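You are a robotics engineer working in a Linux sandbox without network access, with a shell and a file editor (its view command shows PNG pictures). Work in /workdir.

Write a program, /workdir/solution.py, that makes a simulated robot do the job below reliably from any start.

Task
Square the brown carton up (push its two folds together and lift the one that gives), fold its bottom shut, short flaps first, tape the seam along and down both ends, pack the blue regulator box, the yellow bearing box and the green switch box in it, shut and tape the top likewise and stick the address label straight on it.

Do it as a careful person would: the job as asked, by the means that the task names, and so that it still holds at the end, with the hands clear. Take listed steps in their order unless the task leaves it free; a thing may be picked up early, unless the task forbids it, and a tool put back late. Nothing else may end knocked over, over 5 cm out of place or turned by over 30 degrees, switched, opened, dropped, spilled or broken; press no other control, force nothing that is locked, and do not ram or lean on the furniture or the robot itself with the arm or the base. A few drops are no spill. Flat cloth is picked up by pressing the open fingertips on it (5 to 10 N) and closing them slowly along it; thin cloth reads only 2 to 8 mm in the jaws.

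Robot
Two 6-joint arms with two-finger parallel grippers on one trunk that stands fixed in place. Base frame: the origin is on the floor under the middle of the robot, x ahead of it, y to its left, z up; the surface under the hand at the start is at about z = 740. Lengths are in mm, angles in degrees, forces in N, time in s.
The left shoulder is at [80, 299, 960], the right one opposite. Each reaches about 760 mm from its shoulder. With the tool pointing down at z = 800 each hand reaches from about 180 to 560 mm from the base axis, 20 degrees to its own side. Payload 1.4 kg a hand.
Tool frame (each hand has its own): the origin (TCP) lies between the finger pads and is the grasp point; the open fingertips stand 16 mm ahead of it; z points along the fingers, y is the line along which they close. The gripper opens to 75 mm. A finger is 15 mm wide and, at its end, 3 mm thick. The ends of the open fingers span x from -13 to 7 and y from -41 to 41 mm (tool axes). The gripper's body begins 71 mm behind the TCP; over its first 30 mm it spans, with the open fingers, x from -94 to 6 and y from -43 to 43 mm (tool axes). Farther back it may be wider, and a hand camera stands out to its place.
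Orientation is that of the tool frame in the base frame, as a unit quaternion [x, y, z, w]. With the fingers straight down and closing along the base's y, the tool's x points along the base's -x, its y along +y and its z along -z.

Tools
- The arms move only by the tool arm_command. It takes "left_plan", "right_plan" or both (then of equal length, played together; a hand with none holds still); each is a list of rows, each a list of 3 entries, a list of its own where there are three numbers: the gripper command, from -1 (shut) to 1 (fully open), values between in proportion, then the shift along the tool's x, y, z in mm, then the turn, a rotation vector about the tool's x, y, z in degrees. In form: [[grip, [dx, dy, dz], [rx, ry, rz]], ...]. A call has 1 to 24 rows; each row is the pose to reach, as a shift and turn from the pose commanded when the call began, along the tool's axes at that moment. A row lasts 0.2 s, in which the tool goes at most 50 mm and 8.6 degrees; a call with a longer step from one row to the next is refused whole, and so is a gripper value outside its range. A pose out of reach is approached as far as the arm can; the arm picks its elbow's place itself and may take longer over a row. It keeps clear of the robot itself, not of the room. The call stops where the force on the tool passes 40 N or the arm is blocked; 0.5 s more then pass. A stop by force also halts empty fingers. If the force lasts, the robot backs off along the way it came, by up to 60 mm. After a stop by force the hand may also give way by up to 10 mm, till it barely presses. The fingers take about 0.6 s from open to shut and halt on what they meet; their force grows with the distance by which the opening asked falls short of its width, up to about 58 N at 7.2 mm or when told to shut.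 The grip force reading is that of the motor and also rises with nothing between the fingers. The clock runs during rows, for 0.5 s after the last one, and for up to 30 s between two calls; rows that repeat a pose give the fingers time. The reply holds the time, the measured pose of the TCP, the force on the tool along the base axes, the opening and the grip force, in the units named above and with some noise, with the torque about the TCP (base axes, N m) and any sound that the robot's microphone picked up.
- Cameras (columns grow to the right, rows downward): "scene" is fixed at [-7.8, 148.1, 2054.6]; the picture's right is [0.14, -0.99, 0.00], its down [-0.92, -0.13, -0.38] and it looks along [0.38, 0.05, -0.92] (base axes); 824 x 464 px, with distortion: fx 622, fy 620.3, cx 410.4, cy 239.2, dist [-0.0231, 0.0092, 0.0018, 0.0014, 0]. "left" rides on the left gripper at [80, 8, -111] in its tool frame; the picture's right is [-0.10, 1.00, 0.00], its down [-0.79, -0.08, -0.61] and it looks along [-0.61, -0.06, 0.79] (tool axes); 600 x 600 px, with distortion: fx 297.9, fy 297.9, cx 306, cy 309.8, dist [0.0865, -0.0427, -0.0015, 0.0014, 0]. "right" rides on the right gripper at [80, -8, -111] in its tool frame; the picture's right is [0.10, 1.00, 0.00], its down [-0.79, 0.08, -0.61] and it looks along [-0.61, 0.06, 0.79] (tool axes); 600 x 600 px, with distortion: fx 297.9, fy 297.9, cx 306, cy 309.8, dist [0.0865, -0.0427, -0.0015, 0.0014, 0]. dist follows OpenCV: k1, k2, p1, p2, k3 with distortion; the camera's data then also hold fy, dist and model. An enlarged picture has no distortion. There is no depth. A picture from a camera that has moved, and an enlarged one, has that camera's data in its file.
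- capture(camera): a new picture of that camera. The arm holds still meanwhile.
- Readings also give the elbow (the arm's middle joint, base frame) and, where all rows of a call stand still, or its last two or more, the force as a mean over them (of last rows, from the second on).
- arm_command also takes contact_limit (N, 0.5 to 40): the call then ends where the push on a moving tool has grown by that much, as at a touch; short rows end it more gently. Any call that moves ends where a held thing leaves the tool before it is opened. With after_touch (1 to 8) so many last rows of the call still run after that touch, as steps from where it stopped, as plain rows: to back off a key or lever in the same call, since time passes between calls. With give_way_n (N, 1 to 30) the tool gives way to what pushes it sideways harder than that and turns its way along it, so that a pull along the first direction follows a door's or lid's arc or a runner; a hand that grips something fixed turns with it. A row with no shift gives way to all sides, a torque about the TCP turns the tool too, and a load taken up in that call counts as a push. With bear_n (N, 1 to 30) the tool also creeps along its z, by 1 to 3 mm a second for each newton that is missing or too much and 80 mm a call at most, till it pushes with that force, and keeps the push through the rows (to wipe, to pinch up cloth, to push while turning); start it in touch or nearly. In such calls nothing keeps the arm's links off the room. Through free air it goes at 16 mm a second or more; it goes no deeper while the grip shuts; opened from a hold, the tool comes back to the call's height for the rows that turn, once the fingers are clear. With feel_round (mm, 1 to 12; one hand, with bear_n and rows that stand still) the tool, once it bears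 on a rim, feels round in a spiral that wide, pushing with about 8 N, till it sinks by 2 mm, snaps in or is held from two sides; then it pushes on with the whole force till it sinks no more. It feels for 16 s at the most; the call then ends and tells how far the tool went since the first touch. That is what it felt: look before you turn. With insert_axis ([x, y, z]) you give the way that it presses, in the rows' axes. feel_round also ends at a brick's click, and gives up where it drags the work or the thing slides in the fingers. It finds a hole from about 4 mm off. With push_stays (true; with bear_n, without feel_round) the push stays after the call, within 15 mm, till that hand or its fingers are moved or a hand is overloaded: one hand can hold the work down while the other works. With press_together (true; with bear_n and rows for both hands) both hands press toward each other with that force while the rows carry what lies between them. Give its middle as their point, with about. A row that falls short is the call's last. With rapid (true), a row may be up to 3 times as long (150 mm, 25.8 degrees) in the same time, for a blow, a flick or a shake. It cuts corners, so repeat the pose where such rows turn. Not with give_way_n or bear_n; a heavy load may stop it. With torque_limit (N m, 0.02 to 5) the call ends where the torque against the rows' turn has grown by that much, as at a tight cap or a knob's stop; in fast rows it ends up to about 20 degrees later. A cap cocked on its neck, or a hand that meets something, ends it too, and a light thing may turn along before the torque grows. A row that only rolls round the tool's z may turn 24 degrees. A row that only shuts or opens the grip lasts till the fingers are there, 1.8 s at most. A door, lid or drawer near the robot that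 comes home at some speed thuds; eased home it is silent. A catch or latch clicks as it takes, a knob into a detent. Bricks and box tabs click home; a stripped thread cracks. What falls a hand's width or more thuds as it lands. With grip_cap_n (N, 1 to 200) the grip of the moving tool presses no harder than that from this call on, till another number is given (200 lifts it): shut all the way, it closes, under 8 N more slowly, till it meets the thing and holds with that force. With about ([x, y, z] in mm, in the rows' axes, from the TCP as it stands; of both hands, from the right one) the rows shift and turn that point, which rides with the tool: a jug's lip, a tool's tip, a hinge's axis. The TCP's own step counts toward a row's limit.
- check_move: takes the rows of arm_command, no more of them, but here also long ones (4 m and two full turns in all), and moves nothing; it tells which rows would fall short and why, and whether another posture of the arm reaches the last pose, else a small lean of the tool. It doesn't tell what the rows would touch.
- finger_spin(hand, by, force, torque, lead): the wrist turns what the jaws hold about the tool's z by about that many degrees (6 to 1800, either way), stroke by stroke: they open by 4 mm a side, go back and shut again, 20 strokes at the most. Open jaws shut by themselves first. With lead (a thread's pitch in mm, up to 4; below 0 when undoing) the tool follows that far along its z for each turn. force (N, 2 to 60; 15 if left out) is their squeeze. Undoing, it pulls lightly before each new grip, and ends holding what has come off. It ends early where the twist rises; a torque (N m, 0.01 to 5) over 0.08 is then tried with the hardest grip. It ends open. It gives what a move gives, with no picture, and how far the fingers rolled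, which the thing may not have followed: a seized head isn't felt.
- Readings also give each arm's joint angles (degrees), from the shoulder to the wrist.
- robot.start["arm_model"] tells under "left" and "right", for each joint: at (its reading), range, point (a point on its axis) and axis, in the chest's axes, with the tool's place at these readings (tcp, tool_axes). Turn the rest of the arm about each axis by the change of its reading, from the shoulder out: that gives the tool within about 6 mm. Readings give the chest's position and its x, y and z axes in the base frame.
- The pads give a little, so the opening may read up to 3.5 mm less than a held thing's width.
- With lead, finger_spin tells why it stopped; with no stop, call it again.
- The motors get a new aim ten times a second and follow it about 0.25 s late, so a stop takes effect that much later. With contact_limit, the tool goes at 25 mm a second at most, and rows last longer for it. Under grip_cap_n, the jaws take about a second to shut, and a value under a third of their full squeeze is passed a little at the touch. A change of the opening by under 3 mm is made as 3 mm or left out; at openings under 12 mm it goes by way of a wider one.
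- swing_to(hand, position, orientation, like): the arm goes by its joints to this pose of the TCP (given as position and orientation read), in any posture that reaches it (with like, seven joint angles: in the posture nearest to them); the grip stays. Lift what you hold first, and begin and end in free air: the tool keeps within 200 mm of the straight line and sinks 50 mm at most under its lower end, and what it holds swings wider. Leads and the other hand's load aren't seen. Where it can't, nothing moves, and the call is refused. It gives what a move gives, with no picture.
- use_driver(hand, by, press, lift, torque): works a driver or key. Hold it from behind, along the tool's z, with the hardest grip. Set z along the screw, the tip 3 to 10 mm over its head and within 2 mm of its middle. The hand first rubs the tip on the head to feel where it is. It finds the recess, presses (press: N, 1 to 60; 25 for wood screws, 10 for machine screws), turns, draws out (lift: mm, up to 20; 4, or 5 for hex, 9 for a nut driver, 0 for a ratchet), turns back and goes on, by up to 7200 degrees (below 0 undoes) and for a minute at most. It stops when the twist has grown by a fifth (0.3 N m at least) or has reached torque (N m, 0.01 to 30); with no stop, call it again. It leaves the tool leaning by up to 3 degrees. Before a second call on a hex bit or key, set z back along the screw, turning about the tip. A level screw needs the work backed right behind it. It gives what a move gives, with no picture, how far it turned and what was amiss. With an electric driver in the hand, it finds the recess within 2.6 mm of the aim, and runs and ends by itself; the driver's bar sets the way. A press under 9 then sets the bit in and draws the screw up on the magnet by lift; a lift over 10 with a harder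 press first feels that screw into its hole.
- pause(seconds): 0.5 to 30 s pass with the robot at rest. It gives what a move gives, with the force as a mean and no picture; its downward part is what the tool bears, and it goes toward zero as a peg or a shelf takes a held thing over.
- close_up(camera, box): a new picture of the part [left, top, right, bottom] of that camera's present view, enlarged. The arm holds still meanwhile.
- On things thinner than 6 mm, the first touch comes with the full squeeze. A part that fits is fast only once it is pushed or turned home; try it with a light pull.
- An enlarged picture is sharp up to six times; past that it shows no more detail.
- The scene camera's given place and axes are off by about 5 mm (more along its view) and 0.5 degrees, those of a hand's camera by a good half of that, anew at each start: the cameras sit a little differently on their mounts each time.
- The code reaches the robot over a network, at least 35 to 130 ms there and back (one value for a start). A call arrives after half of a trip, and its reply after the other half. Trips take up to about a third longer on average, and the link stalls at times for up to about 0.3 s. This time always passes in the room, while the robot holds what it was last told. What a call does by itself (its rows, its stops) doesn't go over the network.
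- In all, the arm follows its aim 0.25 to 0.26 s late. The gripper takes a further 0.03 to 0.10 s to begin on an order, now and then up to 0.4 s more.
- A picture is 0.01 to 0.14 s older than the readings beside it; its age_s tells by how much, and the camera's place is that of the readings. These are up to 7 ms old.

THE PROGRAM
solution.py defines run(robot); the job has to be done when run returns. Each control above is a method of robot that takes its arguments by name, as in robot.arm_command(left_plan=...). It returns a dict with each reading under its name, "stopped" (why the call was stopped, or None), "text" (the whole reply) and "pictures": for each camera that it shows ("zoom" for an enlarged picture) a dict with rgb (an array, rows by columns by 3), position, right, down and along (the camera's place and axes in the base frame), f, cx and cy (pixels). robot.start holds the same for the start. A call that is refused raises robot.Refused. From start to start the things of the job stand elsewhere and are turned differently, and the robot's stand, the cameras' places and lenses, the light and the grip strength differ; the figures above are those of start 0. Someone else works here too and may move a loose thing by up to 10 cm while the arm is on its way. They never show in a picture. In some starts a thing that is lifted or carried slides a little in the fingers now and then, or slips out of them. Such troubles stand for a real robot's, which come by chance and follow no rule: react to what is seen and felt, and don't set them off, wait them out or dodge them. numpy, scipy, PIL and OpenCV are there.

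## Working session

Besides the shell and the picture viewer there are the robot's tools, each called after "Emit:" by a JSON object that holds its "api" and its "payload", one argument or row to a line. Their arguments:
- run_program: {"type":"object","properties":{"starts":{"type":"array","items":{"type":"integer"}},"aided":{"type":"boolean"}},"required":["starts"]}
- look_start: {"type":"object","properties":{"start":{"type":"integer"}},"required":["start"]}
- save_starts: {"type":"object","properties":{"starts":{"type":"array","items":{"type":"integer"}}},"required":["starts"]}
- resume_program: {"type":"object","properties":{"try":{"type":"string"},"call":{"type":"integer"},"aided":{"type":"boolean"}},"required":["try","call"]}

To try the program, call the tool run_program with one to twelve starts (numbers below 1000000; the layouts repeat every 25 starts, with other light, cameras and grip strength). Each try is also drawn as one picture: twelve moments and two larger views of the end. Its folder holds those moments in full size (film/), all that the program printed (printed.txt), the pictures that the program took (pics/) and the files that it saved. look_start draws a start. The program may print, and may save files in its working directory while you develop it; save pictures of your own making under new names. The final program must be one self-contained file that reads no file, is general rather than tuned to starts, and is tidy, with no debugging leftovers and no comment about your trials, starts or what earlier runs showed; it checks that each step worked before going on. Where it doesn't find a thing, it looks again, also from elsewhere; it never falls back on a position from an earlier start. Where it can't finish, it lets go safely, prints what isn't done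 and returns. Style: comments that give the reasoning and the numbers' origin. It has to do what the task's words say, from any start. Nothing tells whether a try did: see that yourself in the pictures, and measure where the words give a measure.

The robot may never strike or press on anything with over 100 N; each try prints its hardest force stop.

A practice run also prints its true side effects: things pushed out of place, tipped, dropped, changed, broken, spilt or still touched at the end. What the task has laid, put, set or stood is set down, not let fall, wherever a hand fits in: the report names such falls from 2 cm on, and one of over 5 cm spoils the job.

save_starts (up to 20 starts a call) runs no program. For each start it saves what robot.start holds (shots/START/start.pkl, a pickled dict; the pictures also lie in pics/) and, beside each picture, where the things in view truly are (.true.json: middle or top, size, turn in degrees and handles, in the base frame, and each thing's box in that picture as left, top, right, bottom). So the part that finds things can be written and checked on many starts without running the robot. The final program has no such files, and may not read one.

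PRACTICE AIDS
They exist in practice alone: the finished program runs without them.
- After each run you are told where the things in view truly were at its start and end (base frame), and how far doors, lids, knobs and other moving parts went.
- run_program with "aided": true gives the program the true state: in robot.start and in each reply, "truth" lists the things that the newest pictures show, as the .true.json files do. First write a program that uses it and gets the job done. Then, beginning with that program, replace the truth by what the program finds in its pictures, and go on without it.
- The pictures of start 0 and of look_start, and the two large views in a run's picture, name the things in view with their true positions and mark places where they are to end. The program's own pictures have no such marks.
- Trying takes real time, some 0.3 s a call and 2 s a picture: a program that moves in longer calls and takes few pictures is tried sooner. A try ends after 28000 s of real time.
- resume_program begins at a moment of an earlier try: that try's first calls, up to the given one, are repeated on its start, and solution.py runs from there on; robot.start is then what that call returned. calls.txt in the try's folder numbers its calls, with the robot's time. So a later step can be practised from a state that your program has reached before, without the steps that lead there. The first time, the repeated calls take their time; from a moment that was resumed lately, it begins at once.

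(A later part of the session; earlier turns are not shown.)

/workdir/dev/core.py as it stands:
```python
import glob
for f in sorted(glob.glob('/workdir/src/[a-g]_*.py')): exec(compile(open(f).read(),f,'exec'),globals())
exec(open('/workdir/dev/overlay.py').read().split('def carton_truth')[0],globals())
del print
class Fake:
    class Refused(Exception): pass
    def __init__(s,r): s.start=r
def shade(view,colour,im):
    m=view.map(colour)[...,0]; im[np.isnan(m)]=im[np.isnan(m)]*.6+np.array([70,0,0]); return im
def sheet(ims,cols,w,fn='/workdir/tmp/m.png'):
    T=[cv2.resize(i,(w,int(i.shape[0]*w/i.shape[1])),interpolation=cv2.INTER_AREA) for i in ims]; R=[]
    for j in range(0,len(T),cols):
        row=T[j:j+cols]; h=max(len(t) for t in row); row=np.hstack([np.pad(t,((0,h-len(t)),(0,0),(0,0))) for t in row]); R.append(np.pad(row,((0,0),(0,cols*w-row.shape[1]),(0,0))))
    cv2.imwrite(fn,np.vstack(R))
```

```bash
cd /workdir; sed -n 1,420p src/f_steps.py
```

```text
# ---------------------------------------------------------------------------- getting ready
# A step looks first and returns True if its aim is reached. Otherwise it acts, and `Job.do`
# calls it again.

# Camera place, point looked at and roll for the left hand, mirrored for the right one. Of the
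# poses in reach, these leave the least doubt about the fingertips: about 1.3 mm.
CALIBRATION_POSES = (((370, 220, 940), (460, 70), 0), ((290, 320, 990), (520, -130), -120),
                     ((460, 90, 1020), (500, 140), -20), ((450, 380, 940), (550, 20), 40),
                     ((430, 180, 1080), (420, 170), 0), ((340, 300, 910), (550, -50), -20))


def find_carton(job):
    job.arms.rest()
    return job.find(job.carton, radius=450, turn=70)


def calibrate(job):
    """Fit cameras and joint offsets to the flat carton's outline, seen from many postures."""
    def posture(side, eye, target, roll):
        mirror = np.array([1, SIGN[side], 1])
        return looking(eye * mirror, (*target, TABLE) * mirror, roll * SIGN[side])

    arms, carton = job.arms, job.look()
    before = job.seen
    views = []
    for left, right in zip(CALIBRATION_POSES, CALIBRATION_POSES[::-1]):
        arms.travel(left=posture("left", *left), right=posture("right", *right),
                    jaws=both(lambda side: 75))
        views += [job.picture(side) for side in SIDES]
    place = carton.frame
    if gap(place, job.look().frame)[0] > 8:
        raise Setback("the carton was moved meanwhile")
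    support, values = fit(carton, carton.values, before + views, calibrate=True)
    if support < carton.enough:
        raise Setback("the pictures of the carton disagree")
    carton.values = values
    if job.edge is None:
        for view in views:
            view.hide_behind(*carton.block(), TABLE)
        job.edge = table_edge(views)
    return True


def find_tools(job):
    job.find(job.label, radius=560, turn=60)
    job.gun_home = job.find(job.gun, radius=620, turn=180).frame
    return True


# ---------------------------------------------------------------------------- handling the tape gun

def gun_grasp(x, z, backward=False, lean=0):
    return pose((x, -17, z), rot(Y, -lean) @ axes(-Z, X if backward else -X))


# The right wrist can hold the gun upright over the seam only with the backward grasp, and reaches
# that grasp only when the nose points to the right. So the gun waits that way, beside the work.
TAPING_GRASP = gun_grasp(-34, -5, backward=True, lean=9)
GUN_PARK = spot(430, -470, -90, Gun().height)
# For merely moving it. All keep the fingers' sides clear of the roll, and all reach the park.
CARRYING_GRASPS = ([gun_grasp(-66, -3, False, lean) for lean in (0, 15, 30)]
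                   + [gun_grasp(-40, -3, True, lean) for lean in (0, -12, -24)])


def holding_gun(job, G, *loads):
    """The command that holds the gun at G against its weight and other loads."""
    weight = at(G, Gun.MASS_CENTRE), -Gun.WEIGHT * Z
    return bearing("right", G @ job.held["right"][1], weight, *loads)


def grip(job, side, thing, grasp, opening, force, height):
    """Take a thing that lies on the table, with a last look at it from just above."""
    arms = job.arms
    planned = thing.frame
    arms.travel(jaws={side: opening}, **{side: leaned(side, raised(planned @ grasp, height))})
    if not job.sight(thing) or (np.array(gap(planned, thing.frame)) > (20, 10)).any():
        raise Setback(f"the {thing.name} has been moved")
    arms.move(**{side: leaned(side, raised(thing.frame @ grasp, height - 10))})
    arms.settle(side, thing.frame @ grasp, speed=70)
    if abs(arms.fingers(side, 0, force) - thing.width) > 7:
        arms.fingers(side, opening)
        raise Setback(f"the jaws did not get the {thing.name}")
    job.take(side, thing, grasp)


def take_gun(job, grasp):
    grip(job, "right", job.gun, grasp, 50, 200, 70)
    job.arms.move(right=holding_gun(job, raised(job.gun.frame, 45)), speed=100)


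def put_gun(job, G):
    arms, grasp = job.arms, job.held["right"][1]
    arms.travel(right=holding_gun(job, raised(G, 45)))
    arms.move(right=[holding_gun(job, raised(G, 15)), holding_gun(job, G), G @ grasp], speed=60)
    job.let_go("right", 50)
    arms.move(right=leaned("right", raised(G @ grasp, 70)))


def move_gun(job, G):
    """Lay the gun at G; by way of its park if no one grasp is in reach at both places."""
    def room(grasp, goal):
        return min(5, *(margin("right", raised(P @ grasp, up)) for P in (start, goal) for up in (0, 45)))

    job.arms.rest("right")
    start = job.find(job.gun, turn=180).frame
    distance, angle = gap(start, G)
    if distance < 25 and angle < 10:
        return True
    goals = [G] if gap(start, GUN_PARK)[0] < 40 else [G, GUN_PARK]
    goal, grasp = max(itertools.product(goals, CARRYING_GRASPS), key=lambda way: room(*way[::-1]))
    take_gun(job, grasp)
    put_gun(job, goal)


def put_away(job, side):
    """Set down what a hand still holds after a setback. The label would stick, so it stays."""
    thing, grasp = job.held[side] or (None, None)
    if isinstance(thing, Gun):
        put_gun(job, GUN_PARK)
    elif isinstance(thing, Box):
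        put_box_down(job)


# ---------------------------------------------------------------------------- squaring the carton up

SHUT = both(lambda side: 0)


def drag_flat(job):
    """Draw the flat carton to where both hands reach it and nothing is in their way."""
    arms, carton = job.arms, job.look()
    # 154 is the carton's half depth and a finger's width; the left hand needs 130 mm beside it.
    goal = spot(min(job.on_table(445, 0, 85), job.label.values[0] - Label.LENGTH / 2 - 154), 50)
    start = carton.frame
    distance, angle = gap(start, goal)
    if distance < 20 and angle < 5:
        return True
    if abs(start[1, 3] - goal[1, 3]) > 40:
        # Sideways first, so as not to shove the boxes that stand beyond it.
        goal[0, 3] = min(goal[0, 3], start[0, 3])
    # The soft arms and the fingers' creep leave it a fifth of the way behind, 25 mm at most.
    way = goal[:3, 3] - start[:3, 3]
    beyond = pose(unit(way) * min(25, 10 + norm(way) / 5)) @ goal

    def on_top(side, F, height, force=0):
        place = at(F, (-25, 35 if side == "left" else -170, 12 + height))
        T = with_point(place, F[:3, :3] @ rot(X, -15 * SIGN[side]) @ DOWN)
        return pressing(side, leaned(side, T), -force * Z)

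    arms.travel(jaws=SHUT, **both(lambda side: on_top(side, start, 70)))
    job.confirm(carton)
    job.expect(FlatCarton((*goal[:2, 3], 0)))
    arms.move(speed=50, **both(lambda side: [on_top(side, start, 0), on_top(side, start, 0, 5)]))
    arms.move(speed=60, turn=15, **both(lambda side: [
        on_top(side, blend(start, beyond, t), 0, 5) for t in (0.25, 0.5, 0.75, 1)]))
    arms.move(**both(lambda side: on_top(side, beyond, 70)))


def stop_finger(F, lean=45, aside=0, height=0):
    """The left hand's shut fingers on the table, as a stop just beside the left fold."""
    return F @ with_point((0, 127 + aside, height), rot(X, -lean) @ DOWN)


FORWARD = rot(Y, -20) @ DOWN  # the right hand has to reach out to come to the carton's middle


def open_up(job):
    """Push the two folds together and lift the right one, till the flat carton springs open."""
    arms, carton = job.arms, job.look()
    if isinstance(carton, Carton) and carton.values[3] > 20:
        return True
    F = carton.frame

    def stop(push, lean=45):
        # The table's friction takes the rest of the push.
        return pressing("left", stop_finger(F, lean), F[:3, :3] @ (0, -0.7 * push, -6))

    def finger(inward, height, lean=0):
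        return F @ with_point((0, inward - 290, height + 2), rot(X, lean) @ FORWARD)

    def pushing(inward, height, push, lean=0, sunk=0):
        toward_stop = F[:3, :3] @ unit((0, LONG + WIDE - inward, -height))
        return pressing("right", finger(inward + 2, height - sunk, lean), push * toward_stop, (-3, 0, 10))

    def lift(height, push):
        inward = (LONG + WIDE) * (1 - unit((LONG + WIDE, height))[0])
        arms.move(left=stop(push), right=pushing(inward, height, push, -5), speed=50)
        return norm(at(arms.where("left"), FINGERTIP) - at(arms.where("right"), FINGERTIP))

    def arc(corner, push):
        # The finger slides down the wall as that comes upright, so that it keeps to the corner.
        share = ramp(corner, 30, 80)
        return pushing(WIDE * (1 - cosd(corner)), WIDE * sind(corner), push, 8 - 16 * share, 14 * share)

    arms.travel(left=stop_finger(F, height=70), right=finger(-22, 70), jaws=SHUT)
    job.confirm(carton)
    job.expect(*[Carton([*carton.values[:3], corner, 0, 0, 0, 0], lying=True) for corner in (40, 20)])
    arms.move(left=stop_finger(F, height=18), right=finger(-22, 18))
    arms.move(left=stop_finger(F, height=-16), right=finger(-22, -6), speed=30)
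    arms.move(right=[finger(-22, -2), finger(12, -2)], speed=30)
    lift(40, 5)
    for push in (24, 32):
        span = lift(40, 10)
        # So near its dead centre it takes about 20 N, and more if the finger meets the lower
        # layer first. Hence the fold is lifted only just off the table till it gives.
        lift(40, push)
        lift(80, 20)
        if lift(110, 10) < span - 12:  # open by 40 degrees, the folds are 24 mm nearer
            break
    else:
        lift(3, 3)
        raise Setback("the folds did not give")
    arms.move(left=stop(4, 50), right=[arc(corner, 5) for corner in (55, 70, 85, 95, 105)], speed=60)
    arms.move(right=[arc(corner, 0) for corner in (90, 75, 60, 45, 35)] + [finger(-5, 150)], speed=80)
    arms.move(left=[stop_finger(F, 50, 15, 10), stop_finger(F, 40, 60, 130)])


def astride(F, corner, dip, half=30):
    """The right hand's open jaws astride the right fold, pointing `dip` below level."""
    fold = np.array([-LONG / 2 - WIDE * cosd(corner), 2 + WIDE * sind(corner)])
    across, wall = np.array([sind(dip), cosd(dip)]), -np.array([sind(corner), cosd(corner)])
    # One fingertip lies on the upper wall, the other on the right wall once that is steep enough.
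    normal = wall if corner > dip else -across
    middle = np.linalg.solve([(0, 1), normal], [fold[1] + 3 - half * across[1],
                                                3 + normal @ (fold + half * across)])
    return F @ with_point((0, *middle), rot(X, 90 - dip) @ FORWARD)


def square_up(job):
    """The walls spring back by 44 degrees from where they are held, so hold them at 135."""
    arms, carton = job.arms, job.look()
    F, start = carton.frame, carton.values[3]
    if start > 83:
        return True

    def hand(corner, share=1):
        # Inward as long as the wall is low, downward past upright: that way the carton stays put.
        force = (0, np.interp(corner, (0, 30, 60, 90, 130), (4, 4, 5, 3, 0)),
                 -np.interp(corner, (0, 30, 60, 90, 120, 150), (0, 1, 3, 6, 4, 3)))
        T = astride(F, corner, np.interp(corner, (90, 150), (64, 77)))
        return pressing("right", T, share * F[:3, :3] @ force)

    arms.travel(left=stop_finger(F, 50, 3, 70), right=pose((0, -20, 35)) @ hand(start, 0),
                jaws={"left": 0, "right": 60})
    job.confirm(carton)
    job.expect(*[Carton([*carton.values[:3], corner, 0, 0, 0, 0], lying=True) for corner in (90, 70)])
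    arms.move(left=stop_finger(F, 50, 3, 18))
    arms.move(left=stop_finger(F, 50, 3, -16), speed=30)
    arms.move(right=[pose((0, -15, 0)) @ hand(start, 0), hand(start, 0)]
              + [hand(corner) for corner in np.linspace(start + 5, 95, 6)], speed=50)
    arms.move(left=[stop_finger(F, 50, 25, 10), stop_finger(F, 30, 130, 130)])
    # The creases give with a time constant of 3 s. The last 6 degrees only press on the stop.
    arms.move(right=[hand(corner) for corner in (110, 125, 135, 141)], speed=40, wait=11)
    away = pose((0, -40, 60)) @ hand(85, 0)
    try:
        arms.move(right=[hand(corner, 0) for corner in (135, 120, 105, 90)] + [away], speed=60)
    except Setback:  # the robot takes the fold's leaving the open jaws for a slip
        arms.move(right=away, speed=60)


def stand_up(job):
    """Lift the lying tube by the upper bottom flap, draw it near and roll it onto its far end."""
    arms, carton = job.arms, job.look()
    if not carton.lying:
        return True
    x, y, yaw = job.on_table(435, 10, 110), 10, 15  # where both hands reach the short flaps
    half = 51 + FLAP
    lying_edge = at(carton.frame, (half, 0, 0))
    standing_edge = at(spot(x, y, yaw), (-HALF_WIDTH, 0, 0))

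    def tube(way, height, tilt):
        """The tube's middle with its lower far edge so far on its way, and tilted about it."""
        edge = lying_edge + (standing_edge - lying_edge) * way + height * Z
        heading = carton.values[2] + (yaw - carton.values[2]) * way ** 2
        return with_point(edge, rot(Z, heading) @ rot(Y, tilt), (half, 0, -HALF_WIDTH))

    def pinch(K, bend):
        """The left hand on the flap, which is bent up so that the wrist stays in its range."""
        flap = K[:3, :3] @ rot(Y, bend) @ -X
        return pose(at(K, (-51, 35, 86.5)) + 60 * flap, axes(-flap, K[:3, 1]))

    def rim(K, R, depth, low):
        """The open jaws round the flap's edge."""
        return pose(at(K, (-half, 35, 86.5)) + R @ (0, low, depth), R)

    first = raised(rim(tube(0, 0, 0), pinch(tube(0, 0, 0), 25)[:3, :3], 15, 0), 8)
    arms.travel(left=pose((-35, 0, 15)) @ first, jaws={"left": 75})
    job.confirm(carton)
    job.expect(Carton([x, y + 20, yaw, 85, 0, 0, 0, 0]))
    arms.move(left=first, speed=60)
    arms.move(left=pinch(tube(0, 0, 5), 20), jaws={"left": 0}, speed=50, wait=0.8)
    if not 0.8 < arms.opening("left") < 7:
        raise Setback("the jaws did not get the flap")
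    # Hanging from the flap it slopes by 50 degrees; set on its edge, it goes over at 57.
    arms.move(left=[pinch(tube(*stage), bend) for stage, bend in (
        ((0.1, 0, 20), 18), ((0.35, 5, 35), 15), ((0.6, 12, 45), 10), ((1, 12, 50), 8))], speed=80)
    arms.move(left=[pinch(tube(1, -5, 50), 8), pinch(tube(1, -5, 62), -2)], speed=40)
    # It rolls on inside the open jaws; a flap that was bent inward would block the short ones.
    R = pinch(tube(1, 0, 60), 0)[:3, :3]
    arms.move(left=rim(tube(1, 0, 63), R, 25, 0), jaws={"left": 37.5}, wait=0.4)
    arms.move(left=[rim(tube(1, 0, tilt), R, 25, -15) for tilt in (70, 80, 90)], speed=50)
    last = rim(tube(1, 0, 90), R, 25, 0)
    arms.move(left=last, jaws={"left": 75}, wait=0.4)
    arms.move(left=[leaned("left", last @ pose((0, 0, -back))) for back in (30, 60)])


# ---------------------------------------------------------------------------- sliding and turning it

def clamp(side, K, half, gap=0, force=0, bear=0, pitch=None, lean=25):
    """A hand's shut fingertips on one of two opposite walls, on the y axis of K."""
    s = SIGN[side]
    if pitch is None:  # the hand on the far side has to reach out more
        pitch = np.interp(-s * yaw_of(K), (-50, 0, 50), (-8, -30, -50))
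    point = (-3, -3 * s, 16)
    T = K @ with_point((0, s * (half + gap), 0), rot(Y, pitch) @ rot(X, -s * lean) @ DOWN, point)
    return pressing(side, T, -s * force * K[:3, 1] + bear * Z, point)


def place(job, x, y, yaw, room=100, slack=15):
    """Slide the standing carton between two fingertips; a wide turn takes several holds.

    Its middle stays `room` inside the table's edge. A flap that it stands on would drop over that.
    """
    arms, carton = job.arms, job.look()
    turn = yaw - carton.values[2]
    x = job.on_table(x if abs(turn) < 25 else job.before_feeder(x), y, room)
    if norm(carton.values[:2] - (x, y)) < slack and abs(turn) < 0.4 * slack:
        return True
    # The line between the fingertips can lie within 55 degrees of the base's y.
    holds = [(np.clip(axis + turn, -55, 55) - axis, axis, half)
             for quarter, half in ((0, HALF_LENGTH), (90, HALF_WIDTH))
             for axis in [wrap(carton.values[2] + quarter, 180)] if abs(axis) < 62]
    turn, axis, half = min(holds, key=lambda hold: abs(turn - hold[0]))
    # Tape is slippery, so the end walls are taken beside its lane.
    offset = pose((-35 if half == HALF_LENGTH else 0, 0, 0))
    start = spot(*carton.values[:2], axis, carton.height - 30)
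    end = spot(x, y, axis + turn, carton.height - 30)
    force = 5 if carton.other_end else 3.5  # packed, it is heavier

    def hand(side, K, gap=0, force=0, height=0):
        return clamp(side, raised(K @ offset, height), half, gap, force)

    arms.travel(jaws=SHUT, **both(lambda side: hand(side, start, 30, height=75)))
    job.confirm(carton)
    job.expect(carton.but((x, y, carton.values[2] + turn)))
    arms.move(**both(lambda side: hand(side, start, 20)))
    arms.move(speed=50, **both(lambda side: [hand(side, start), hand(side, start, 0, force)]))
    arms.move(speed=100, turn=30, **both(lambda side: [
        hand(side, blend(start, end, t), 0, force) for t in np.linspace(0, 1, 10)[1:]]))
    arms.move(speed=80, **both(lambda side: hand(side, end, 20)))
    arms.move(**both(lambda side: hand(side, end, 30, height=75)))


def tumble(job):
    """Turn the carton a quarter over, by letting it swing between two fingertips off its middle."""
    arms, carton = job.arms, job.look()
    if carton.other_end and not carton.lying:
        return True
    if not carton.lying:
        job.do(place, job.before_feeder(440), -10, 0)
        carton = job.carton
    x, y = carton.tube(carton.values)[:2, 3]
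    yaw = carton.values[2]
    if carton.lying:
        # Held at the open end, it comes upright. The rows are x, height and the hands' pitch.
        way = ((-57, 100, -45), (-57, 135, -22), (-57, 165, 0), (-30, 145, 0), (0, 125, 0), (0, 107, -8))
        after = Carton([x, y, yaw, 90, 0, 0, 0, 0], other_end=90)
    else:
        # Held near the robot, it comes to lie with the open end that way.
        way = ((-45, 135, -48), (-45, 180, -25), (-45, 208, -12), (-20, 180, -12), (20, 160, -12),
               (20, 135, -12))
        after = Carton([x + 25, y, yaw, 90, 0, 0, 0, 0], lying=True, other_end=90)

    def hand(side, row, gap=0, force=0, bear=0, height=0):
        K = spot(x, y, yaw) @ pose((row[0], 0, row[1] + height))
        return clamp(side, K, HALF_LENGTH, gap, force, bear, row[2], 40)

    arms.travel(jaws=SHUT, **both(lambda side: hand(side, way[0], 30, height=100)))
    job.confirm(carton)
    job.expect(after)
    arms.move(**both(lambda side: hand(side, way[0], 15)))
    # 10 N on each wall carry its 1.2 N surely, and still let it turn.
    arms.move(speed=50, **both(lambda side: [hand(side, way[0], 0, force) for force in (0, 3, 10)]))
    arms.move(speed=60, wait=0.6, **both(lambda side: [hand(side, row, 0, 10, 1) for row in way[1:3]]))
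    arms.move(speed=60, **both(lambda side: [
        hand(side, row, 0, 10, bear) for row, bear in zip(way[3:], (0.8, 0.5, 0))]))
    arms.move(speed=80, **both(lambda side: hand(side, way[-1], 25)))
    arms.move(**both(lambda side: hand(side, way[-1], 40, height=100)))


# ---------------------------------------------------------------------------- folding the flaps

def edge_force(inward, angle, stiffness):
    """The force on a flap's edge that holds it at this angle.

    A crease (N m per radian) yields past 11 degrees, to 0.36 of its stiffness. The untaped
    carton shears under any level push, so the force is as nearly downward as 7.5 N allow.
    """
    bend = max(angle, 6)
    across = stiffness * np.radians(min(bend, 11 + 0.36 * (bend - 11))) / FLAP * 1000
    across = min(across, 8.8)  # any more, the wrist trails so far that the robot takes it for blocked
    along = min(across * cosd(angle) / sind(max(angle, 1)), np.sqrt(max(7.5 ** 2 - across ** 2, 0)))
    return (across * (cosd(angle) * inward - sind(angle) * Z)
            - max(along, 0) * (sind(angle) * inward + cosd(angle) * Z))


def on_edge(side, carton, flap, angle, share=1, height=0, yaw=0, lane=0):
    """A hand with the straight side of its shut fingers across a flap's edge."""
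    crease, inward = carton.crease(flap)
    outward = sind(angle) * Z - cosd(angle) * inward
    edge = crease + FLAP * (sind(angle) * inward + cosd(angle) * Z) + 1.5 * min(1, angle / 45) * outward
    if flap == "far":  # it can only be drawn toward the hand
        heading, slant = -inward, np.interp(angle, (0, 40, 90), (68, 62, 52))
    else:
        heading, slant = inward, np.interp(angle, (0, 45, 90, 112, 135, 150), (78, 72, 60, 50, 34, 22))
    R = rot(Z, yaw) @ axes(sind(slant) * heading - cosd(slant) * Z, -Z)
    point = np.subtract(FINGER_BACK, (0, 0, np.interp(angle, (0, 90), (20, 14))))
    T = with_point(edge + height * Z + lane * carton.frame[:3, 0], R, point)
```

```bash
cd /workdir; sed -n 421,800p src/f_steps.py
```

```text
    force = edge_force(inward, angle, 1.15 if flap in ("near", "far") else 0.72)
    return pressing(side, T, share * force, point)


def fold_short_flaps(job):
    """Fold both at once, so that their pushes cancel, and as far in as they go."""
    arms, carton = job.arms, job.look()
    if min(carton.angle("left"), carton.angle("right")) > 70:
        return True

    def hand(side, angle, share=1, height=0):
        yaw = SIGN[side] * np.interp(angle, (30, 90), (20, 6))
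        # Over the packed boxes the fingers have room only beyond the middle.
        return on_edge(side, carton, side, angle, share, height, yaw, 20 if carton.other_end else 0)

    arms.travel(jaws=SHUT, **both(lambda side: hand(side, 0, 0, 40)))
    job.confirm(carton)
    job.expect(carton.but(left=88, right=88))
    arms.move(speed=30, **both(lambda side: [hand(side, 0, 0, -5), hand(side, 0)]))
    # Held for 7 s at their stop, they spring back just to level and let the long flaps pass.
    angles = (10, 20, 30, 45, 60, 75, 90, 105, 120, 130, 138)
    arms.move(speed=50, wait=7, **both(lambda side: [hand(side, angle) for angle in angles]))
    # Shut flaps are hard to see, but the fingers tell: at the stop they are 80 mm below the rim.
    depths = both(lambda side: carton.height - at(arms.where(side), FINGERTIP)[2])
    job.expect(carton.but(**both(lambda side: np.interp(depths[side], (35, 70), (60, 88)))))
    arms.move(speed=100, **both(lambda side: [hand(side, angle, 0, 3) for angle in (138, 120, 100, 80)]
                                + [hand(side, 60, 0, 70)]))


# Any nearer, the hand on the near flap would meet the trunk. Folding draws it 25 mm toward the edge.
FOLDING_PLACE = (440, -30, 10, 125)


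def fold_long_flap(job, flap):
    """Fold it shut once. It springs back half way, low enough for one hand to shut both."""
    if job.look().angle(flap) > 38:
        return True
    job.do(place, *FOLDING_PLACE, 15 if flap == "near" else 35)
    arms, carton = job.arms, job.carton
    side, yaw = ("right", 15) if flap == "near" else ("left", -30)

    def hand(angle, share=1, height=0):
        return {side: on_edge(side, carton, flap, angle, share, height, yaw)}

    def way(angles, *manner):
        return {side: [hand(angle, *manner)[side] for angle in angles]}

    start = max(carton.angle(flap), 0)
    arms.travel(jaws={side: 0}, **hand(start, 0, 45))
    job.confirm(carton)
    job.expect(carton.but(**{flap: 48}), carton.but(**{flap: 25}))
    arms.move(**hand(start, 0, 15))
    arms.move(speed=40, **hand(start, 0, -5))
    angles = [start] + [angle for angle in (5, 10, 15, 20, 30, 40, 50, 60, 70, 80, 90) if angle > start]
    arms.move(speed=50, wait=4, **way(angles))
    arms.move(**way((80, 60, 40), 0, 10))
    arms.move(**hand(30, 0, 50))


# ---------------------------------------------------------------------------- taping

TAPING_PLACE = (425, -50, 17)  # here the gun reaches from the right end wall to the far edge


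def holder(S, height, force=0, across=0):
    """The left hand, its jaws across the seam. It also leans against the gun, which would tip the carton."""
    point = (-5, 0, 16)
    R = S[:3, :3] @ rot(X, -np.interp(height, (0, 90), (20, 32))) @ axes(-Z, Y)
    return pressing("left", with_point(at(S, (across, 60, height)), R, point),
                    -force * (Z + S[:3, 1] / 7), point)


def hold_shut(job, carton):
    """Press both long flaps down with the left hand, one finger on each, beside the tape's lane."""
    arms, S = job.arms, carton.frame
    between_edges = FLAP * (sind(carton.angle("near")) - sind(carton.angle("far"))) / 2
    arms.travel(left=holder(S, 95), jaws={"left": 75})
    job.confirm(carton)
    stages = [(45, 0, 75), (30, 4, 72), (20, 10, 66), (8, 18, 60)]  # height, force and opening
    if carton.taped:
        stages = [(-4, 0, 56), (0, 8, 56)]
    arms.settle("left", holder(S, stages[0][0] + 25, 0, between_edges))
    # The creases need 12 N; the rest keeps the carton from sliding under the gun.
    for height, force, opening in stages + [(0, 27, 56)]:
        arms.move(left=holder(S, height, force, between_edges * height / 45), jaws={"left": opening},
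                  speed=60)
    if at(inverse(S) @ arms.where("left"), FINGERTIP)[2] > 12:
        raise Setback("the long flaps do not go down")


def run_gun(job, S):
    """Roll tape up the right end wall and along the seam, and cut it at the far edge."""
    arms = job.arms
    seam = S[:3, 1]
    wall = -HALF_LENGTH - 12  # the roller's middle when it touches the wall

    def roller_at(along, height, lean, push=0, down=0):
        """The gun nose down, its handle `lean` ahead; the roller pushes along the seam and down."""
        place = at(S, (across, along, height))
        G = with_point(place, axes(np.cross(Z, seam), -sind(lean) * seam - cosd(lean) * Z), Gun.ROLLER)
        return holding_gun(job, G, (place, down * Z - push * seam))

    def roller():
        return at(inverse(S) @ arms.where("right") @ inverse(TAPING_GRASP), Gun.ROLLER)

    across = 5  # the gun's weight bends the wrist, which brings the roller so much nearer
    arms.travel(right=roller_at(wall - 40, 20, -12))
    # The tape takes hold only within 15 mm of the seam; it is then heard to rip off the roll.
    for across in (5, 17, -7):
        arms.move(right=[roller_at(wall - 25, height, -12) for height in (-15, -65)], speed=80)
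        arms.move(right=[roller_at(wall, -65, -12), roller_at(wall, -65, -12, 5)], speed=30)
        wall = roller()[1]
        arms.move(right=[roller_at(wall, height, -12, 6.5) for height in (-65, -15)], speed=40)
        if arms.heard("rip"):
            break
    else:  # the gun may have slid in the jaws, so it is put down and taken anew
        arms.move(right=[roller_at(wall - 25, -15, -12), roller_at(wall - 40, 40, -12)], speed=80)
        raise Setback("the tape does not take hold")
    # At the top edge the push would fling the roller off the carton, so it creeps up and eases.
    for height in range(-8, 35, 6):
        arms.move(right=roller_at(wall, height, -12, np.interp(height, (-8, 10), (5, 2))), speed=30)
        if roller()[2] > 5:
            break
    arms.move(right=[roller_at(-112, 13, -8, 1, 1), roller_at(-105, 11, -5, 0, 6),
                     roller_at(-40, 11, 5, 0, 6)], speed=40)
    if roller()[1] < -70:
        raise Setback("the gun did not get over the edge")
    # By now the tape holds the flaps, and the left hand is in the way.
    arms.move(left=[holder(S, 0), pose(20 * seam) @ holder(S, 50)], speed=60)
    arms.rest("left")
    arms.move(right=roller_at(105, 11, 5, 0, 6), speed=60)
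    # As the roller drops over the edge, the blade behind it comes down on the tape.
    arms.move(right=[roller_at(140, 11, 5, 0, 3)] + [roller_at(142, -12, 5, 0, down) for down in (2, 6)],
              speed=40)
    arms.move(right=[roller_at(145, 40, 5), roller_at(0, 70, 0)], speed=80)


def tape_seen(job):
    """Whether tape lies down the right end wall, along the seam and down the left end wall.

    Shade and glare change its colour, but it stays warmer than the board beside it, by 0.23 or more.
    """
    S = job.carton.frame

    def taped(points, normal):
        rows = at(S, np.add(points, np.multiply.outer((-8, 8, -42, 42), X)[:, None]))
        contrast = np.zeros(len(points))
        for view in job.seen:
            if unit(view.place()[:3, 3] - rows.mean((0, 1))) @ normal > 0.22:
                warmth = sample(view.map("warmth"), view.project(rows))[..., 0]
                contrast = np.fmax(contrast, warmth[:2].mean(0) - warmth[2:].mean(0))
        return np.mean(contrast > 0.15) > 0.7

    right, left = [taped([(0, s * HALF_LENGTH, -depth) for depth in range(12, 43, 3)], s * S[:3, 1])
                   for s in (-1, 1)]
    return right, taped([(0, along, 0) for along in range(-110, 111, 5)], Z), left


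def tape(job):
    """The gun lays tape well only up a wall, so each end gets a stroke, with a half turn between."""
    if job.look().taped:
        if not tape_seen(job)[0]:
            job.do(place, *TAPING_PLACE)  # where the cameras see both ends
        right, seam, left = tape_seen(job)
        if right and seam and left:
            return True
        if right:
            job.carton.values[2] += 180  # it looks the same both ways round
    job.do(place, *TAPING_PLACE)
    job.do(move_gun, GUN_PARK)
    carton = job.look()
    hold_shut(job, carton)
    shut = Carton([*carton.values[:4], 90, 90, 90, 90], other_end=carton.other_end, taped=True)
    job.expect(shut)
    job.sight(shut)
    take_gun(job, TAPING_GRASP)
    run_gun(job, shut.frame)
    put_gun(job, GUN_PARK)


# ---------------------------------------------------------------------------- packing

def find_boxes(job):
    for box in job.boxes:
        find_box(job, box)
    return True


def find_box(job, box):
    """Look for a box. Beyond the work area, only the table as far as the boxes is known to be free."""
    job.find(box, radius=300, turn=90)
    job.fence(box.faces(box.values)[..., 1].max() + 8)


def packing_place(job):
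    """Within 390 mm of the left shoulder, or the hand would not reach over the rim."""
    x = job.on_table(395, 100, 60)
    return x, min(100 + 1.8 * (x - 395), 170), 0


def surroundings(job, box, place):
    """The blocks round a box, with the carton at this place give or take 20 mm."""
    T, half = job.carton.but(place).block()
    others = [block for name, block in job.arms.blocks.items() if name not in (box.name, "carton")]
    return others + [(T, half + 20)]


def box_grasp(job, box, place):
    """The most upright grasp of a box that is in reach and has room, and its tilt; or None."""
    height = box.size[2] / 2
    blocks = surroundings(job, box, place)
    on_tool = np.vstack([hand_balls(box.opening), CAMERA_BALLS])
    other_arm = arm_balls("right", joints_for("right", REST["right"]))
    turns = range(0, 360, 90 if box.size[0] == box.size[1] else 180)
    choices = itertools.product(range(-55, 56, 5), range(-15, 16, 5), (0, 8, -8), turns)
    for tilt, crook, skew, turn in sorted(choices, key=lambda c: np.abs(c[:3]) @ (0.1, 0.25, 0.2) + 3 * bool(c[0])):
        # The fingertips stay 4 mm above the table; the box aligns itself between the jaws.
        grasp = pose((0, 0, max(height - 14, 20 - height) + 0.4 * abs(crook)),
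                     rot(Z, turn + skew) @ rot(X, crook) @ DOWN @ rot(Y, tilt))
        way = [raised(box.frame @ grasp, up) for up in (0, 50)]
        if min(margin("left", T) for T in way) > 5:
            balls = np.vstack([moved_balls(way[0], on_tool), arm_balls("left", joints_for("left", way[0]))])
            if clearance(balls, blocks, other_arm) > -2:  # the balls are fatter than the hand
                return grasp, tilt
    return None, None


def draw_nearer(job, box):
    """Hook the fingers over the far upper edge of a box that cannot be grasped, and pull it in.

    A far one comes toward the shoulder, for the reach's sake; a near one not toward the table's edge.
    """
    arms, B = job.arms, box.frame
    outward = unit((B[:3, 3] - arm_base("left") - np.interp(B[0, 3], (450, 650), (380, 0)) * X) * (1, 1, 0))
    reach = (box.size[:2] / 2 / (np.abs(outward @ B[:3, :2]) + 1e-6)).min()
    point = (7, 0, 2)
    T = with_point(at(B, (0, 0, box.size[2] / 2)) + (reach + 8) * outward,
                   axes(sind(50) * outward - cosd(50) * Z, -outward), point)
    pulled = pose(-115 * outward) @ T
    arms.travel(left=pose(45 * Z - 15 * outward) @ T, jaws={"left": 25})
    job.confirm(box)
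    arms.move(left=[raised(T, 10), T, pressing("left", T, -2 * Z, point)], speed=50)
    arms.move(left=pressing("left", pulled, -2 * Z - 2 * outward, point), speed=60)
    box.values[:2] -= 100 * outward[:2]
    arms.move(left=[pose(8 * outward + 10 * Z) @ pulled, raised(pulled, 60)])


def take_box(job, box, grasp):
    """Lift a box; returns by how much the hand is off its middle, along the tool's x."""
    grip(job, "left", box, grasp, box.opening, 20, 50)  # 20 N hold it surely and do not dent it
    off = at(inverse(box.frame @ grasp), job.arms.where("left")[:3, 3])[0]
    job.arms.move(left=raised(box.frame @ grasp, 50))
    return off


def put_box_down(job):
    """Set the held box down where it can be taken from straight above, well clear of the rest."""
    arms = job.arms
    box, grasp = job.held["left"]
    blocks = surroundings(job, box, packing_place(job)) + [job.carton.block()]
    places = [spot(job.on_table(x, y, 55), y, yaw, box.height) for x in range(350, 511, 20)
              for y in range(300, 481, 20) for yaw in (0, 90, 180, 270)]
    places = [B for B in places if (B @ grasp)[1, 1] > 0.9 and margin("left", B @ grasp) > 3]
    B = max(places, key=lambda B: min(
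        [norm(np.maximum(np.abs(at(inverse(T), B[:3, 3])) - half, 0)) for T, half in blocks]
        + [110]) - 0.1 * B[0, 3])
    arms.travel(left=leaned("left", raised(B @ grasp, 50)))
    arms.move(left=B @ grasp, speed=60)
    job.let_go("left", box.opening)
    arms.move(left=leaned("left", raised(B @ grasp, 60)))


def fetch(job, box):
    """Bring a box nearer to where it can be taken from straight above."""
    y = box.values[1]
    if y < job.carton.values[1] + HALF_LENGTH + 75:
        job.do(place, job.before_feeder(425), np.clip(y - 240, -120, -10), 0)
    grasp = box_grasp(job, box, job.carton.values[:3])[0]
    if grasp is None:
        return draw_nearer(job, box)
    take_box(job, box, grasp)
    put_box_down(job)


def pack(job, box, lane, floor):
    """Set a box into the carton, `lane` beyond its middle and `floor` above the table."""
    arms = job.arms
    find_box(job, box)
    grasp, tilt = box_grasp(job, box, packing_place(job))
    # A tilted hand would not fit into the carton, and an arm that reaches behind it leans on the flaps.
    if grasp is None or tilt or box.values[1] < packing_place(job)[1] + HALF_LENGTH + 50:
        return fetch(job, box)
    job.do(place, *packing_place(job), 60)
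    off = take_box(job, box, grasp)
    # The hand is 86 mm wide, so it leans toward the carton's middle.
    crook = -8 * np.sign(lane)
    T = spot(*job.carton.values[:3]) @ pose((lane, 0, floor + box.size[2] / 2 + grasp[2, 3] + 2),
                                             rot(Y, crook) @ axes(-Z, Y)) @ pose((off, 0, 0))
    above = [leaned("left", pose((*T[:2, 3], TABLE + up), T[:3, :3])) for up in (232, 140)]
    arms.travel(left=above[0])
    job.confirm(job.carton)
    arms.move(left=[above[1], raised(T, 15)], speed=120)
    arms.move(left=T, speed=40)
    job.let_go("left", arms.opening("left") + 7)
    arms.move(left=[T @ pose((0, 0, -35)), *above[::-1]], speed=120)
    # Glare may take all colour from its top, but without the box the board would show there.
    view = job.picture("left")
    top = view.project(at(raised(box.frame, floor), face_points(box.local[:1])))
    return np.nan_to_num(sample(view.map("board"), top)[:, 0]).mean() < 0.4


# ---------------------------------------------------------------------------- the label

LABELLING_PLACE = (405, 230, 0, 75)  # leaves the right arm room to lie low behind the label


def at_label(L, along, height):
    """The right hand with its jaws above and below the label's plane, so far from its near end.

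    It points 25 degrees down, which keeps its camera above the carton's top.
    """
    return L @ pose((along - Label.LENGTH / 2, 0, height), rot(Y, 25) @ axes(X, Y))


def peel_label(job):
    """Pinch the end that stands out of the feeder and draw the label straight off."""
    arms, label = job.arms, job.label
    if job.held["right"]:
        arms.rest("right")
        if fit(label, label.values, job.views(label))[0] < label.enough:
            return True
        job.held["right"], arms.carried["right"] = None, np.zeros((0, 4))
    L = job.find(label).frame
    arms.travel(right=at_label(L, -63, 60), jaws={"right": 44})
    job.confirm(label)
    # Rather too high than too low: the upper finger would strike the feeder's bar as it shuts.
    arms.settle("right", at_label(L, -40, 17))
    arms.settle("right", at_label(L, 0, 17), speed=50)
    job.take("right", label, at_label(pose(), 0, 0))
    arms.fingers("right", 0, 5)
    arms.fingers("right", 0, 200)
    arms.move(right=[at_label(L, -back, height)
                     for back, height in ((33, 20), (73, 27), (113, 37), (133, 100))], speed=40)
    arms.blocks["feeder"] = label.block()


def stick_label(job):
    """Lay the label along the middle of the near long flap and press it on with the left hand."""
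    arms, S = job.arms, job.look().frame
    L = S @ pose((-FLAP / 2, 0, 0), rot(Z, 90))

    def thumb(along, height, force=0):
        R = S[:3, :3] @ rot(X, -25) @ axes(-Z, Y)
        return pressing("left", with_point(at(L, (along, 0, height)), R), -force * Z)

    if not job.held["right"]:
        label = job.find(Label((*L[:2, 3], yaw_of(L)), L[2, 3]), radius=60)
        if abs(wrap(label.values[2] - yaw_of(L), 180)) > 8:
            raise Unfinished("the label, which is on but askew")
        return True
    # It droops by 20 degrees, so its far end lands first and the hand draws back as it comes down.
    arms.travel(right=at_label(L, 22, 110))
    job.confirm(job.carton)
    arms.settle("right", at_label(L, 22, 85), speed=50)
    arms.move(right=[at_label(L, *stage) for stage in ((11, 50), (3, 28), (0, 10))], speed=30)
    arms.travel(left=thumb(35, 60), jaws={"left": 45})
    arms.move(left=[thumb(35, 10), thumb(35, 0), thumb(35, 0, 8)], speed=50)
    job.held["right"], arms.carried["right"] = None, np.zeros((0, 4))
    arms.fingers("right", 12)
    arms.move(right=[at_label(L, -30, 16), at_label(L, -55, 40)], speed=30)
    arms.move(right=at_label(L, -170, 100))
    arms.move(left=[thumb(35, 0), thumb(35, 25)] + [
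        thumb(along, height, force) for along in (0, -40)
        for height, force in ((25, 0), (0, 0), (0, 8), (0, 0), (25, 0))], speed=50)
    arms.move(left=thumb(-40, 80))
```

```bash
cd /workdir; cat dev/tapes.py; cat dev/overlay.py
```

```text
# tapes.py RUN... : rectified right wall / top / left wall at each tape check
import sys,re
exec(open('/workdir/dev/core.py').read())
def checks(run):
    last=None; out=[]
    for l in open(f'/workdir/runs/{run}/log.txt'):
        m=re.match(r'  see (\d+) Carton\S* \S+ s=\S+ \[(.*?)\]',l)
        if m: last=(int(m[1]),np.array(m[2].split(),float))
        if l.startswith('  tape [') and (not out or out[-1][0]!=last[0]): out.append((*last,l.strip().replace('np.','').replace('_','')))
    return out
def get(run,n,v):
    d=load(f'/workdir/runs/{run}/v{n:04d}.pkl'); c=[m for m in d['models'] if m.taped][0]; c.values=v
    return c,d['views']
if __name__=='__main__':
  ims=[]
  for run in sys.argv[1:]:
    run,_,sel=run.partition(':'); C=checks(run)
    for k,(n,v,res) in enumerate(C):
        if sel and str(k) not in sel.split(','): continue
        c,views=get(run,n,v); S=c.frame; W={w.camera:w for w in views}
        def rect(w,P):
            if w is None: return np.zeros(P.shape[:2]+(3,),np.uint8)
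            return np.nan_to_num(sample(w.rgb.astype(np.float32),w.project(at(S,P))))[...,::-1].astype(np.uint8)
        a,d=np.meshgrid(np.arange(-60,60.),np.arange(-10,100.))
        wall=lambda s: np.dstack([a,0*a+s*HALF_LENGTH,-d])
        u,x=np.meshgrid(np.arange(135,-135.,-1),np.arange(55,-55.,-1)); top=np.dstack([x,u,0*u])
        im=np.hstack([rect(W.get('right'),wall(-1)),rect(W.get('left'),wall(1))]+[rect(W.get(k),top) for k in('scene','right','left')])
        cv2.putText(im,f'{run[-2:]} {n} {res[5:]}',(245,12),0,.45,(255,255,255),1); ims.append(im)
  cv2.imwrite('/workdir/tmp/m.png',np.vstack(ims)); print(len(ims))


# ======================================================================= DEV OVERLAY
import pickle, glob, os, re, time, traceback, builtins
np.set_printoptions(precision=1, suppress=True, linewidth=200)
class D: n=0; log=None; T={}; cur=set(); index=0; job=None; marks={}; depth=0; t=0; stop=None; start=None
def P(*a): builtins.print(*a, file=D.log)
def print(*a):
    builtins.print(*a)
    if D.log: P('  ##', *a)
def freeze(o):
    if type(o).__name__ in ('Job','Arms','Calibration','View','Box','Gun','Label','FlatCarton','Carton'):
        if id(o) in freeze.seen: return ('ref', id(o))
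        freeze.seen.add(id(o))
        d={k:v for k,v in o.__dict__.items() if k not in ('robot','maps')}
        if 'rgb' in d: d['rgb']=cv2.imencode('.png',d['rgb'],[cv2.IMWRITE_PNG_COMPRESSION,1])[1].tobytes()
        if 'reading' in d: d['reading']={k:v for k,v in d['reading'].items() if k!='pictures'}
        return ('obj', id(o), type(o).__name__, {k:freeze(v) for k,v in d.items()})
    if isinstance(o,dict): return ('dict',{k:freeze(v) for k,v in o.items()})
    if isinstance(o,(list,tuple)): return (type(o).__name__,[freeze(v) for v in o])
    return ('raw',o)
def thaw(f,seen):
    if f[0]=='ref': return seen[f[1]]
    if f[0]=='obj':
        o=seen[f[1]]=object.__new__(globals()[f[2]]); o.__dict__.update({k:thaw(v,seen) for k,v in f[3].items()})
        if f[2]=='Calibration' and len(o.values)==30:
            c=Calibration(); c.made=bool(o.values.any()); c.values=np.r_[o.values,0,0,0]; c.certainty[:30,:30]=o.certainty; c.grey=o.grey; o.__dict__=c.__dict__
        if f[2]=='View': o.__dict__.setdefault('hidden',o.__dict__.get('behind_arms')); o.maps={}; o.rgb=cv2.imdecode(np.frombuffer(o.rgb,np.uint8),1)
        return o
    if f[0]=='dict': return {k:thaw(v,seen) for k,v in f[1].items()}
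    if f[0] in('list','tuple'): return getattr(builtins,f[0])(thaw(v,seen) for v in f[1])
    return f[1]
def dump(o,fn): freeze.seen=set(); pickle.dump(freeze(o),open(fn,'wb'))
def load(fn): return thaw(pickle.load(open(fn,'rb')),{})
def draw(view,model,values,col=(0,0,255),im=None):
    im=view.rgb[...,::-1].copy() if im is None else im
    f=model.faces(values); a,b,sh=edge_points(f,5); on,_=outline(f,a,b,sh,view.place()[:3,3],view.focal[0]); c=f.reshape(-1,3)
    if on.any():
      for p in view.project((c[a]*(1-sh)+c[b]*sh)[on]):
        if np.isfinite(p).all(): cv2.circle(im,tuple(np.round(p*4).astype(int)),5,col,-1,cv2.LINE_AA,2)
    return im
def strip(ims,h=400): return np.hstack([cv2.resize(i,(int(i.shape[1]*h/i.shape[0]),h),interpolation=cv2.INTER_AREA) for i in ims])
def carton_truth():
    c={k.replace('brown carton ',''):v for k,v in D.T.items() if k in D.cur and 'carton' in k}; out=''
    if 'brown carton' in c and 'back wall' in c:
        a,b=np.array(c['brown carton']['centre']),np.array(c['back wall']['centre']); out+=f"mid{(a+b)/2} "
    elif 'left wall' in c and 'right wall' in c:
        a,b=np.array(c['left wall']['centre']),np.array(c['right wall']['centre']); out+=f"mid{(a+b)/2} "
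    if 'brown carton' in c: t=c['brown carton']; out+=f"front{t['centre']} tilt{t['tilt']} yaw{t['yaw']:.0f} "
    if 'inside' in c: t=c['inside']; out+=f"in{t['top']} {(t['yaw']+180)%180-90:.0f} "
    return out+' '.join(f"{''.join(w[0] for w in k.split())}={t['now']:.0f}" for k,t in sorted(c.items(),key=lambda kt:kt[0].split()[::-1]) if 'now' in t and (abs(t['now'])>1.5))
def truth_of(name):
    if name=='carton': return carton_truth()
    k={'label':'address label','tape gun':'red tape gun'}.get(name,name); t=D.T.get(k)
    return f"{t['centre']} yaw{t['yaw']:.0f} tilt{t['tilt']}{'' if k in D.cur else ' (old)'}" if t else ''
_call=Arms.call
def call(self,name,**kw):
    try: r=_call(self,name,**kw)
    except Setback: D.n+=1; raise
    D.n+=1; D.t=r.get('t',D.t)
    if name in('arm_command','swing_to'): D.cur=set()
    for t in r.get('truth') or []: D.T[t['name']]=t; name in('capture','close_up') and D.cur.add(t['name'])
    extra=[l for l in r['text'].split('\n') if l.strip() and not re.match(r'(left|right)_|t:|chest|stops so far|(left|right) joints allow',l)]
    if extra and name in('arm_command','swing_to'): P('     !!',D.n,' / '.join(extra)[:300])
    return r
Arms.call=call
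_play=Arms.play
def play(self,rows,**kw):
    import sys
    f=sys._getframe(1)
    while f.f_code.co_name in('move','travel','settle','fingers','rest','lift'): f=f.f_back
    try: _play(self,rows,**kw)
    finally:
        P(f'    {D.n} {f.f_code.co_name}:{f.f_lineno}',' | '.join(f"{k[0]} tip{at(self.where(k),FINGERTIP).round()} e{(self.read(k)[:3,3]-rows[k][-1][:3,3]).round()} r{turn_of(self.read(k)[:3,:3]@rows[k][-1][:3,:3].T).round()} F{np.round(self.reading[k+'_ft_force'])} o{self.opening(k)}" for k in rows).replace('. ',' ').replace('.]',']'))
        if D.job and isinstance((D.job.held['right'] or [0])[0],Gun) and f.f_code.co_name=='run_gun': P('         roller',f.f_locals['roller']()); (abs(f.f_locals['roller']()[2]+20)<5 and f.f_locals['roller']()[1]<-100 and 'height' not in f.f_locals or abs(f.f_locals['roller']()[1]-100)<12) and spy_gun(self,f.f_locals['S'])
Arms.play=play
def spy_gun(arms,S):
    keep=arms.reading; r=arms.call('capture',camera='scene'); arms.reading=keep; T={t['name']:t for t in r.get('truth') or []}
    if 'red tape gun' in T and ('brown carton inside' in D.T):
        g,c=T['red tape gun'],T.get('brown carton inside') or D.T['brown carton inside']; K=spot(*c['top'][:2],(c['yaw']+180)%180-90,S[2,3])
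        P('         roller GUN true',at(inverse(K),np.array(g['centre'])),'yaw',round(g['yaw']-90-yaw_of(K)),'read',at(inverse(S),(arms.where("right") @ inverse(TAPING_GRASP))[:3,3]),'' if 'brown carton inside' in T else 'old')
_command=Arms.command
def command(self,side,T):
    m=margin(side,T)
    if m<-1: P('     margin',side,round(m),T[:3,3],joints_for(side,T))
    return _command(self,side,T)
Arms.command=command
_locate=locate
def locate(models,views,radius,turn):
    t=time.process_time()
    dump(dict(models=list(models),views=views,radius=radius,turn=turn,truth={k:D.T[k] for k in D.cur}),f'v{D.n:04d}.pkl')
    s,v,m=_locate(models,views,radius,turn)
    P(f'  see {D.n} {type(m).__name__}{"(lying)" if getattr(m,"lying",0) else ""}#{list(models).index(m)} {"".join(w.camera[0] for w in views)} s={s:.2f} {v} ({time.process_time()-t:.1f}s) TRUE {truth_of(m.name)}')
    cv2.imwrite(f'v{D.n:04d}.jpg',strip([draw(w,m,v) for w in views]))
    return s,v,m
_fit=fit
def fit(model,guess,views,*a,**k):
    if k.get('calibrate'): dump(dict(model=model,views=views),f'cal{D.n:04d}.pkl')
    s,v=_fit(model,guess,views,*a,**k)
    if k.get('calibrate'):
        c=views[0].calibration.values; P(f'  calibrated s={s:.2f} {v}',c[:6],c[6:18],c[18:30],c[30:]*100)
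    return s,v
_table_edge=table_edge
def table_edge(v):
    r=_table_edge(v); P('  edge',r[:2,3],yaw_of(r)); return r
_tape_seen=tape_seen
def tape_seen(job):
    r=_tape_seen(job); P('  tape',r); return r
_box_grasp=box_grasp
def box_grasp(job,box,place):
    g,t=_box_grasp(job,box,place); P('  grasp',box.name[0],box.values,'none' if g is None else f"t{t} c{np.degrees(np.arcsin(g[2,1])):.0f}",'fence',round(job.leftmost)); return g,t
_picture=Job.picture
def picture(self,camera):
    import sys
    v=_picture(self,camera); f=sys._getframe(1)
    if f.f_code.co_name=='pack':
        box=f.f_locals['box']; top=v.project(at(raised(box.frame,f.f_locals['floor']),face_points(box.local[:1]))); im=v.rgb[...,::-1].copy()
        [cv2.circle(im,tuple(p.astype(int)),2,(0,0,255),-1) for p in top if np.isfinite(p).all()]; cv2.imwrite(f'in{D.n:04d}.jpg',im)
        c=D.T.get('brown carton inside'); t=D.T.get(box.name)
        P('  packed board',np.nan_to_num(sample(v.map('board'),top)[:,0]).mean().round(2),'off',round(f.f_locals['off'],1),'TRUE',at(inverse(spot(*c['top'][:2],(c['yaw']+180)%180-90)),t['centre']) if c and t else '')
    return v
Job.picture=picture
def mark(job,name):
    job.arms.call('pause',seconds=.5); r=job.arms.reading
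    dump(dict(job=job,index=D.index,n=D.n,T=D.T),f'mark{D.n:04d}.pkl')
    D.marks[D.n]=(r['t'],np.r_[r['left_position'],r['right_position']]); pickle.dump(D.marks,open('marks.pkl','wb'))
    P(f'STEP {D.n} t={r["t"]:.0f} [{D.index}] {name}')
class Stop(Exception): pass
def do(self,step,*arguments):
    for k in range(7):
        if D.last!=(self.arms.moves,D.index) : mark(self,f"{step.__name__} {[a for a in arguments if isinstance(a,(int,float,str))] or ''} #{k}"); D.last=(self.arms.moves,D.index)
        try:
            if step(self,*arguments): return
        except Setback as setback:
            print(f"{step.__name__}: {setback}")
            if OPT.get('strict'): raise Stop
            self.recover()
    raise Unfinished(step.__name__)
Job.do=do; D.last=None
OPT={}
def run(robot):
    D.log=open('log.txt','w',buffering=1); D.start=int(re.search(r'start(\d+)',os.getcwd()).group(1)) if re.search(r'start(\d+)',os.getcwd()) else -1
    if robot.start['t']==0: job=Job(robot); first=0
    else:
        r=robot.start; key=np.r_[r['left_position'],r['right_position']]
        c=[(f,n) for f in sorted(glob.glob('/workdir/runs/*/marks.pkl')) for n,(t,p) in pickle.load(open(f,'rb')).items() if abs(t-r['t'])<.3 and norm(p-key)<2]
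        f,n=c[-1]; st=load(f.replace('marks.pkl',f'mark{n:04d}.pkl')); job=st['job']; job.arms.robot=robot; job.arms.reading=r; first=st['index']; D.n=st['n']; D.T=st['T']; P('resumed',f,n)
        first=OPT.get('first',first)
    D.job=job; steps=[s for part in plan(job).values() for s in part]
    try:
        for D.index in range(first,len(steps)):
            if D.index>=OPT.get('until',99): mark(job,'END'); return
            job.do(*steps[D.index])
        job.arms.rest(); P('ALL DONE',D.t); job.views(job.carton)
    except Stop: P('STOPPED'); job.views(job.carton); cv2.imwrite('stop.jpg',strip([w.rgb[...,::-1] for w in job.seen]))
    except (Unfinished,Setback) as e: print('UNFINISHED',e); job.recover()
    except Exception: P(traceback.format_exc()); raise
```

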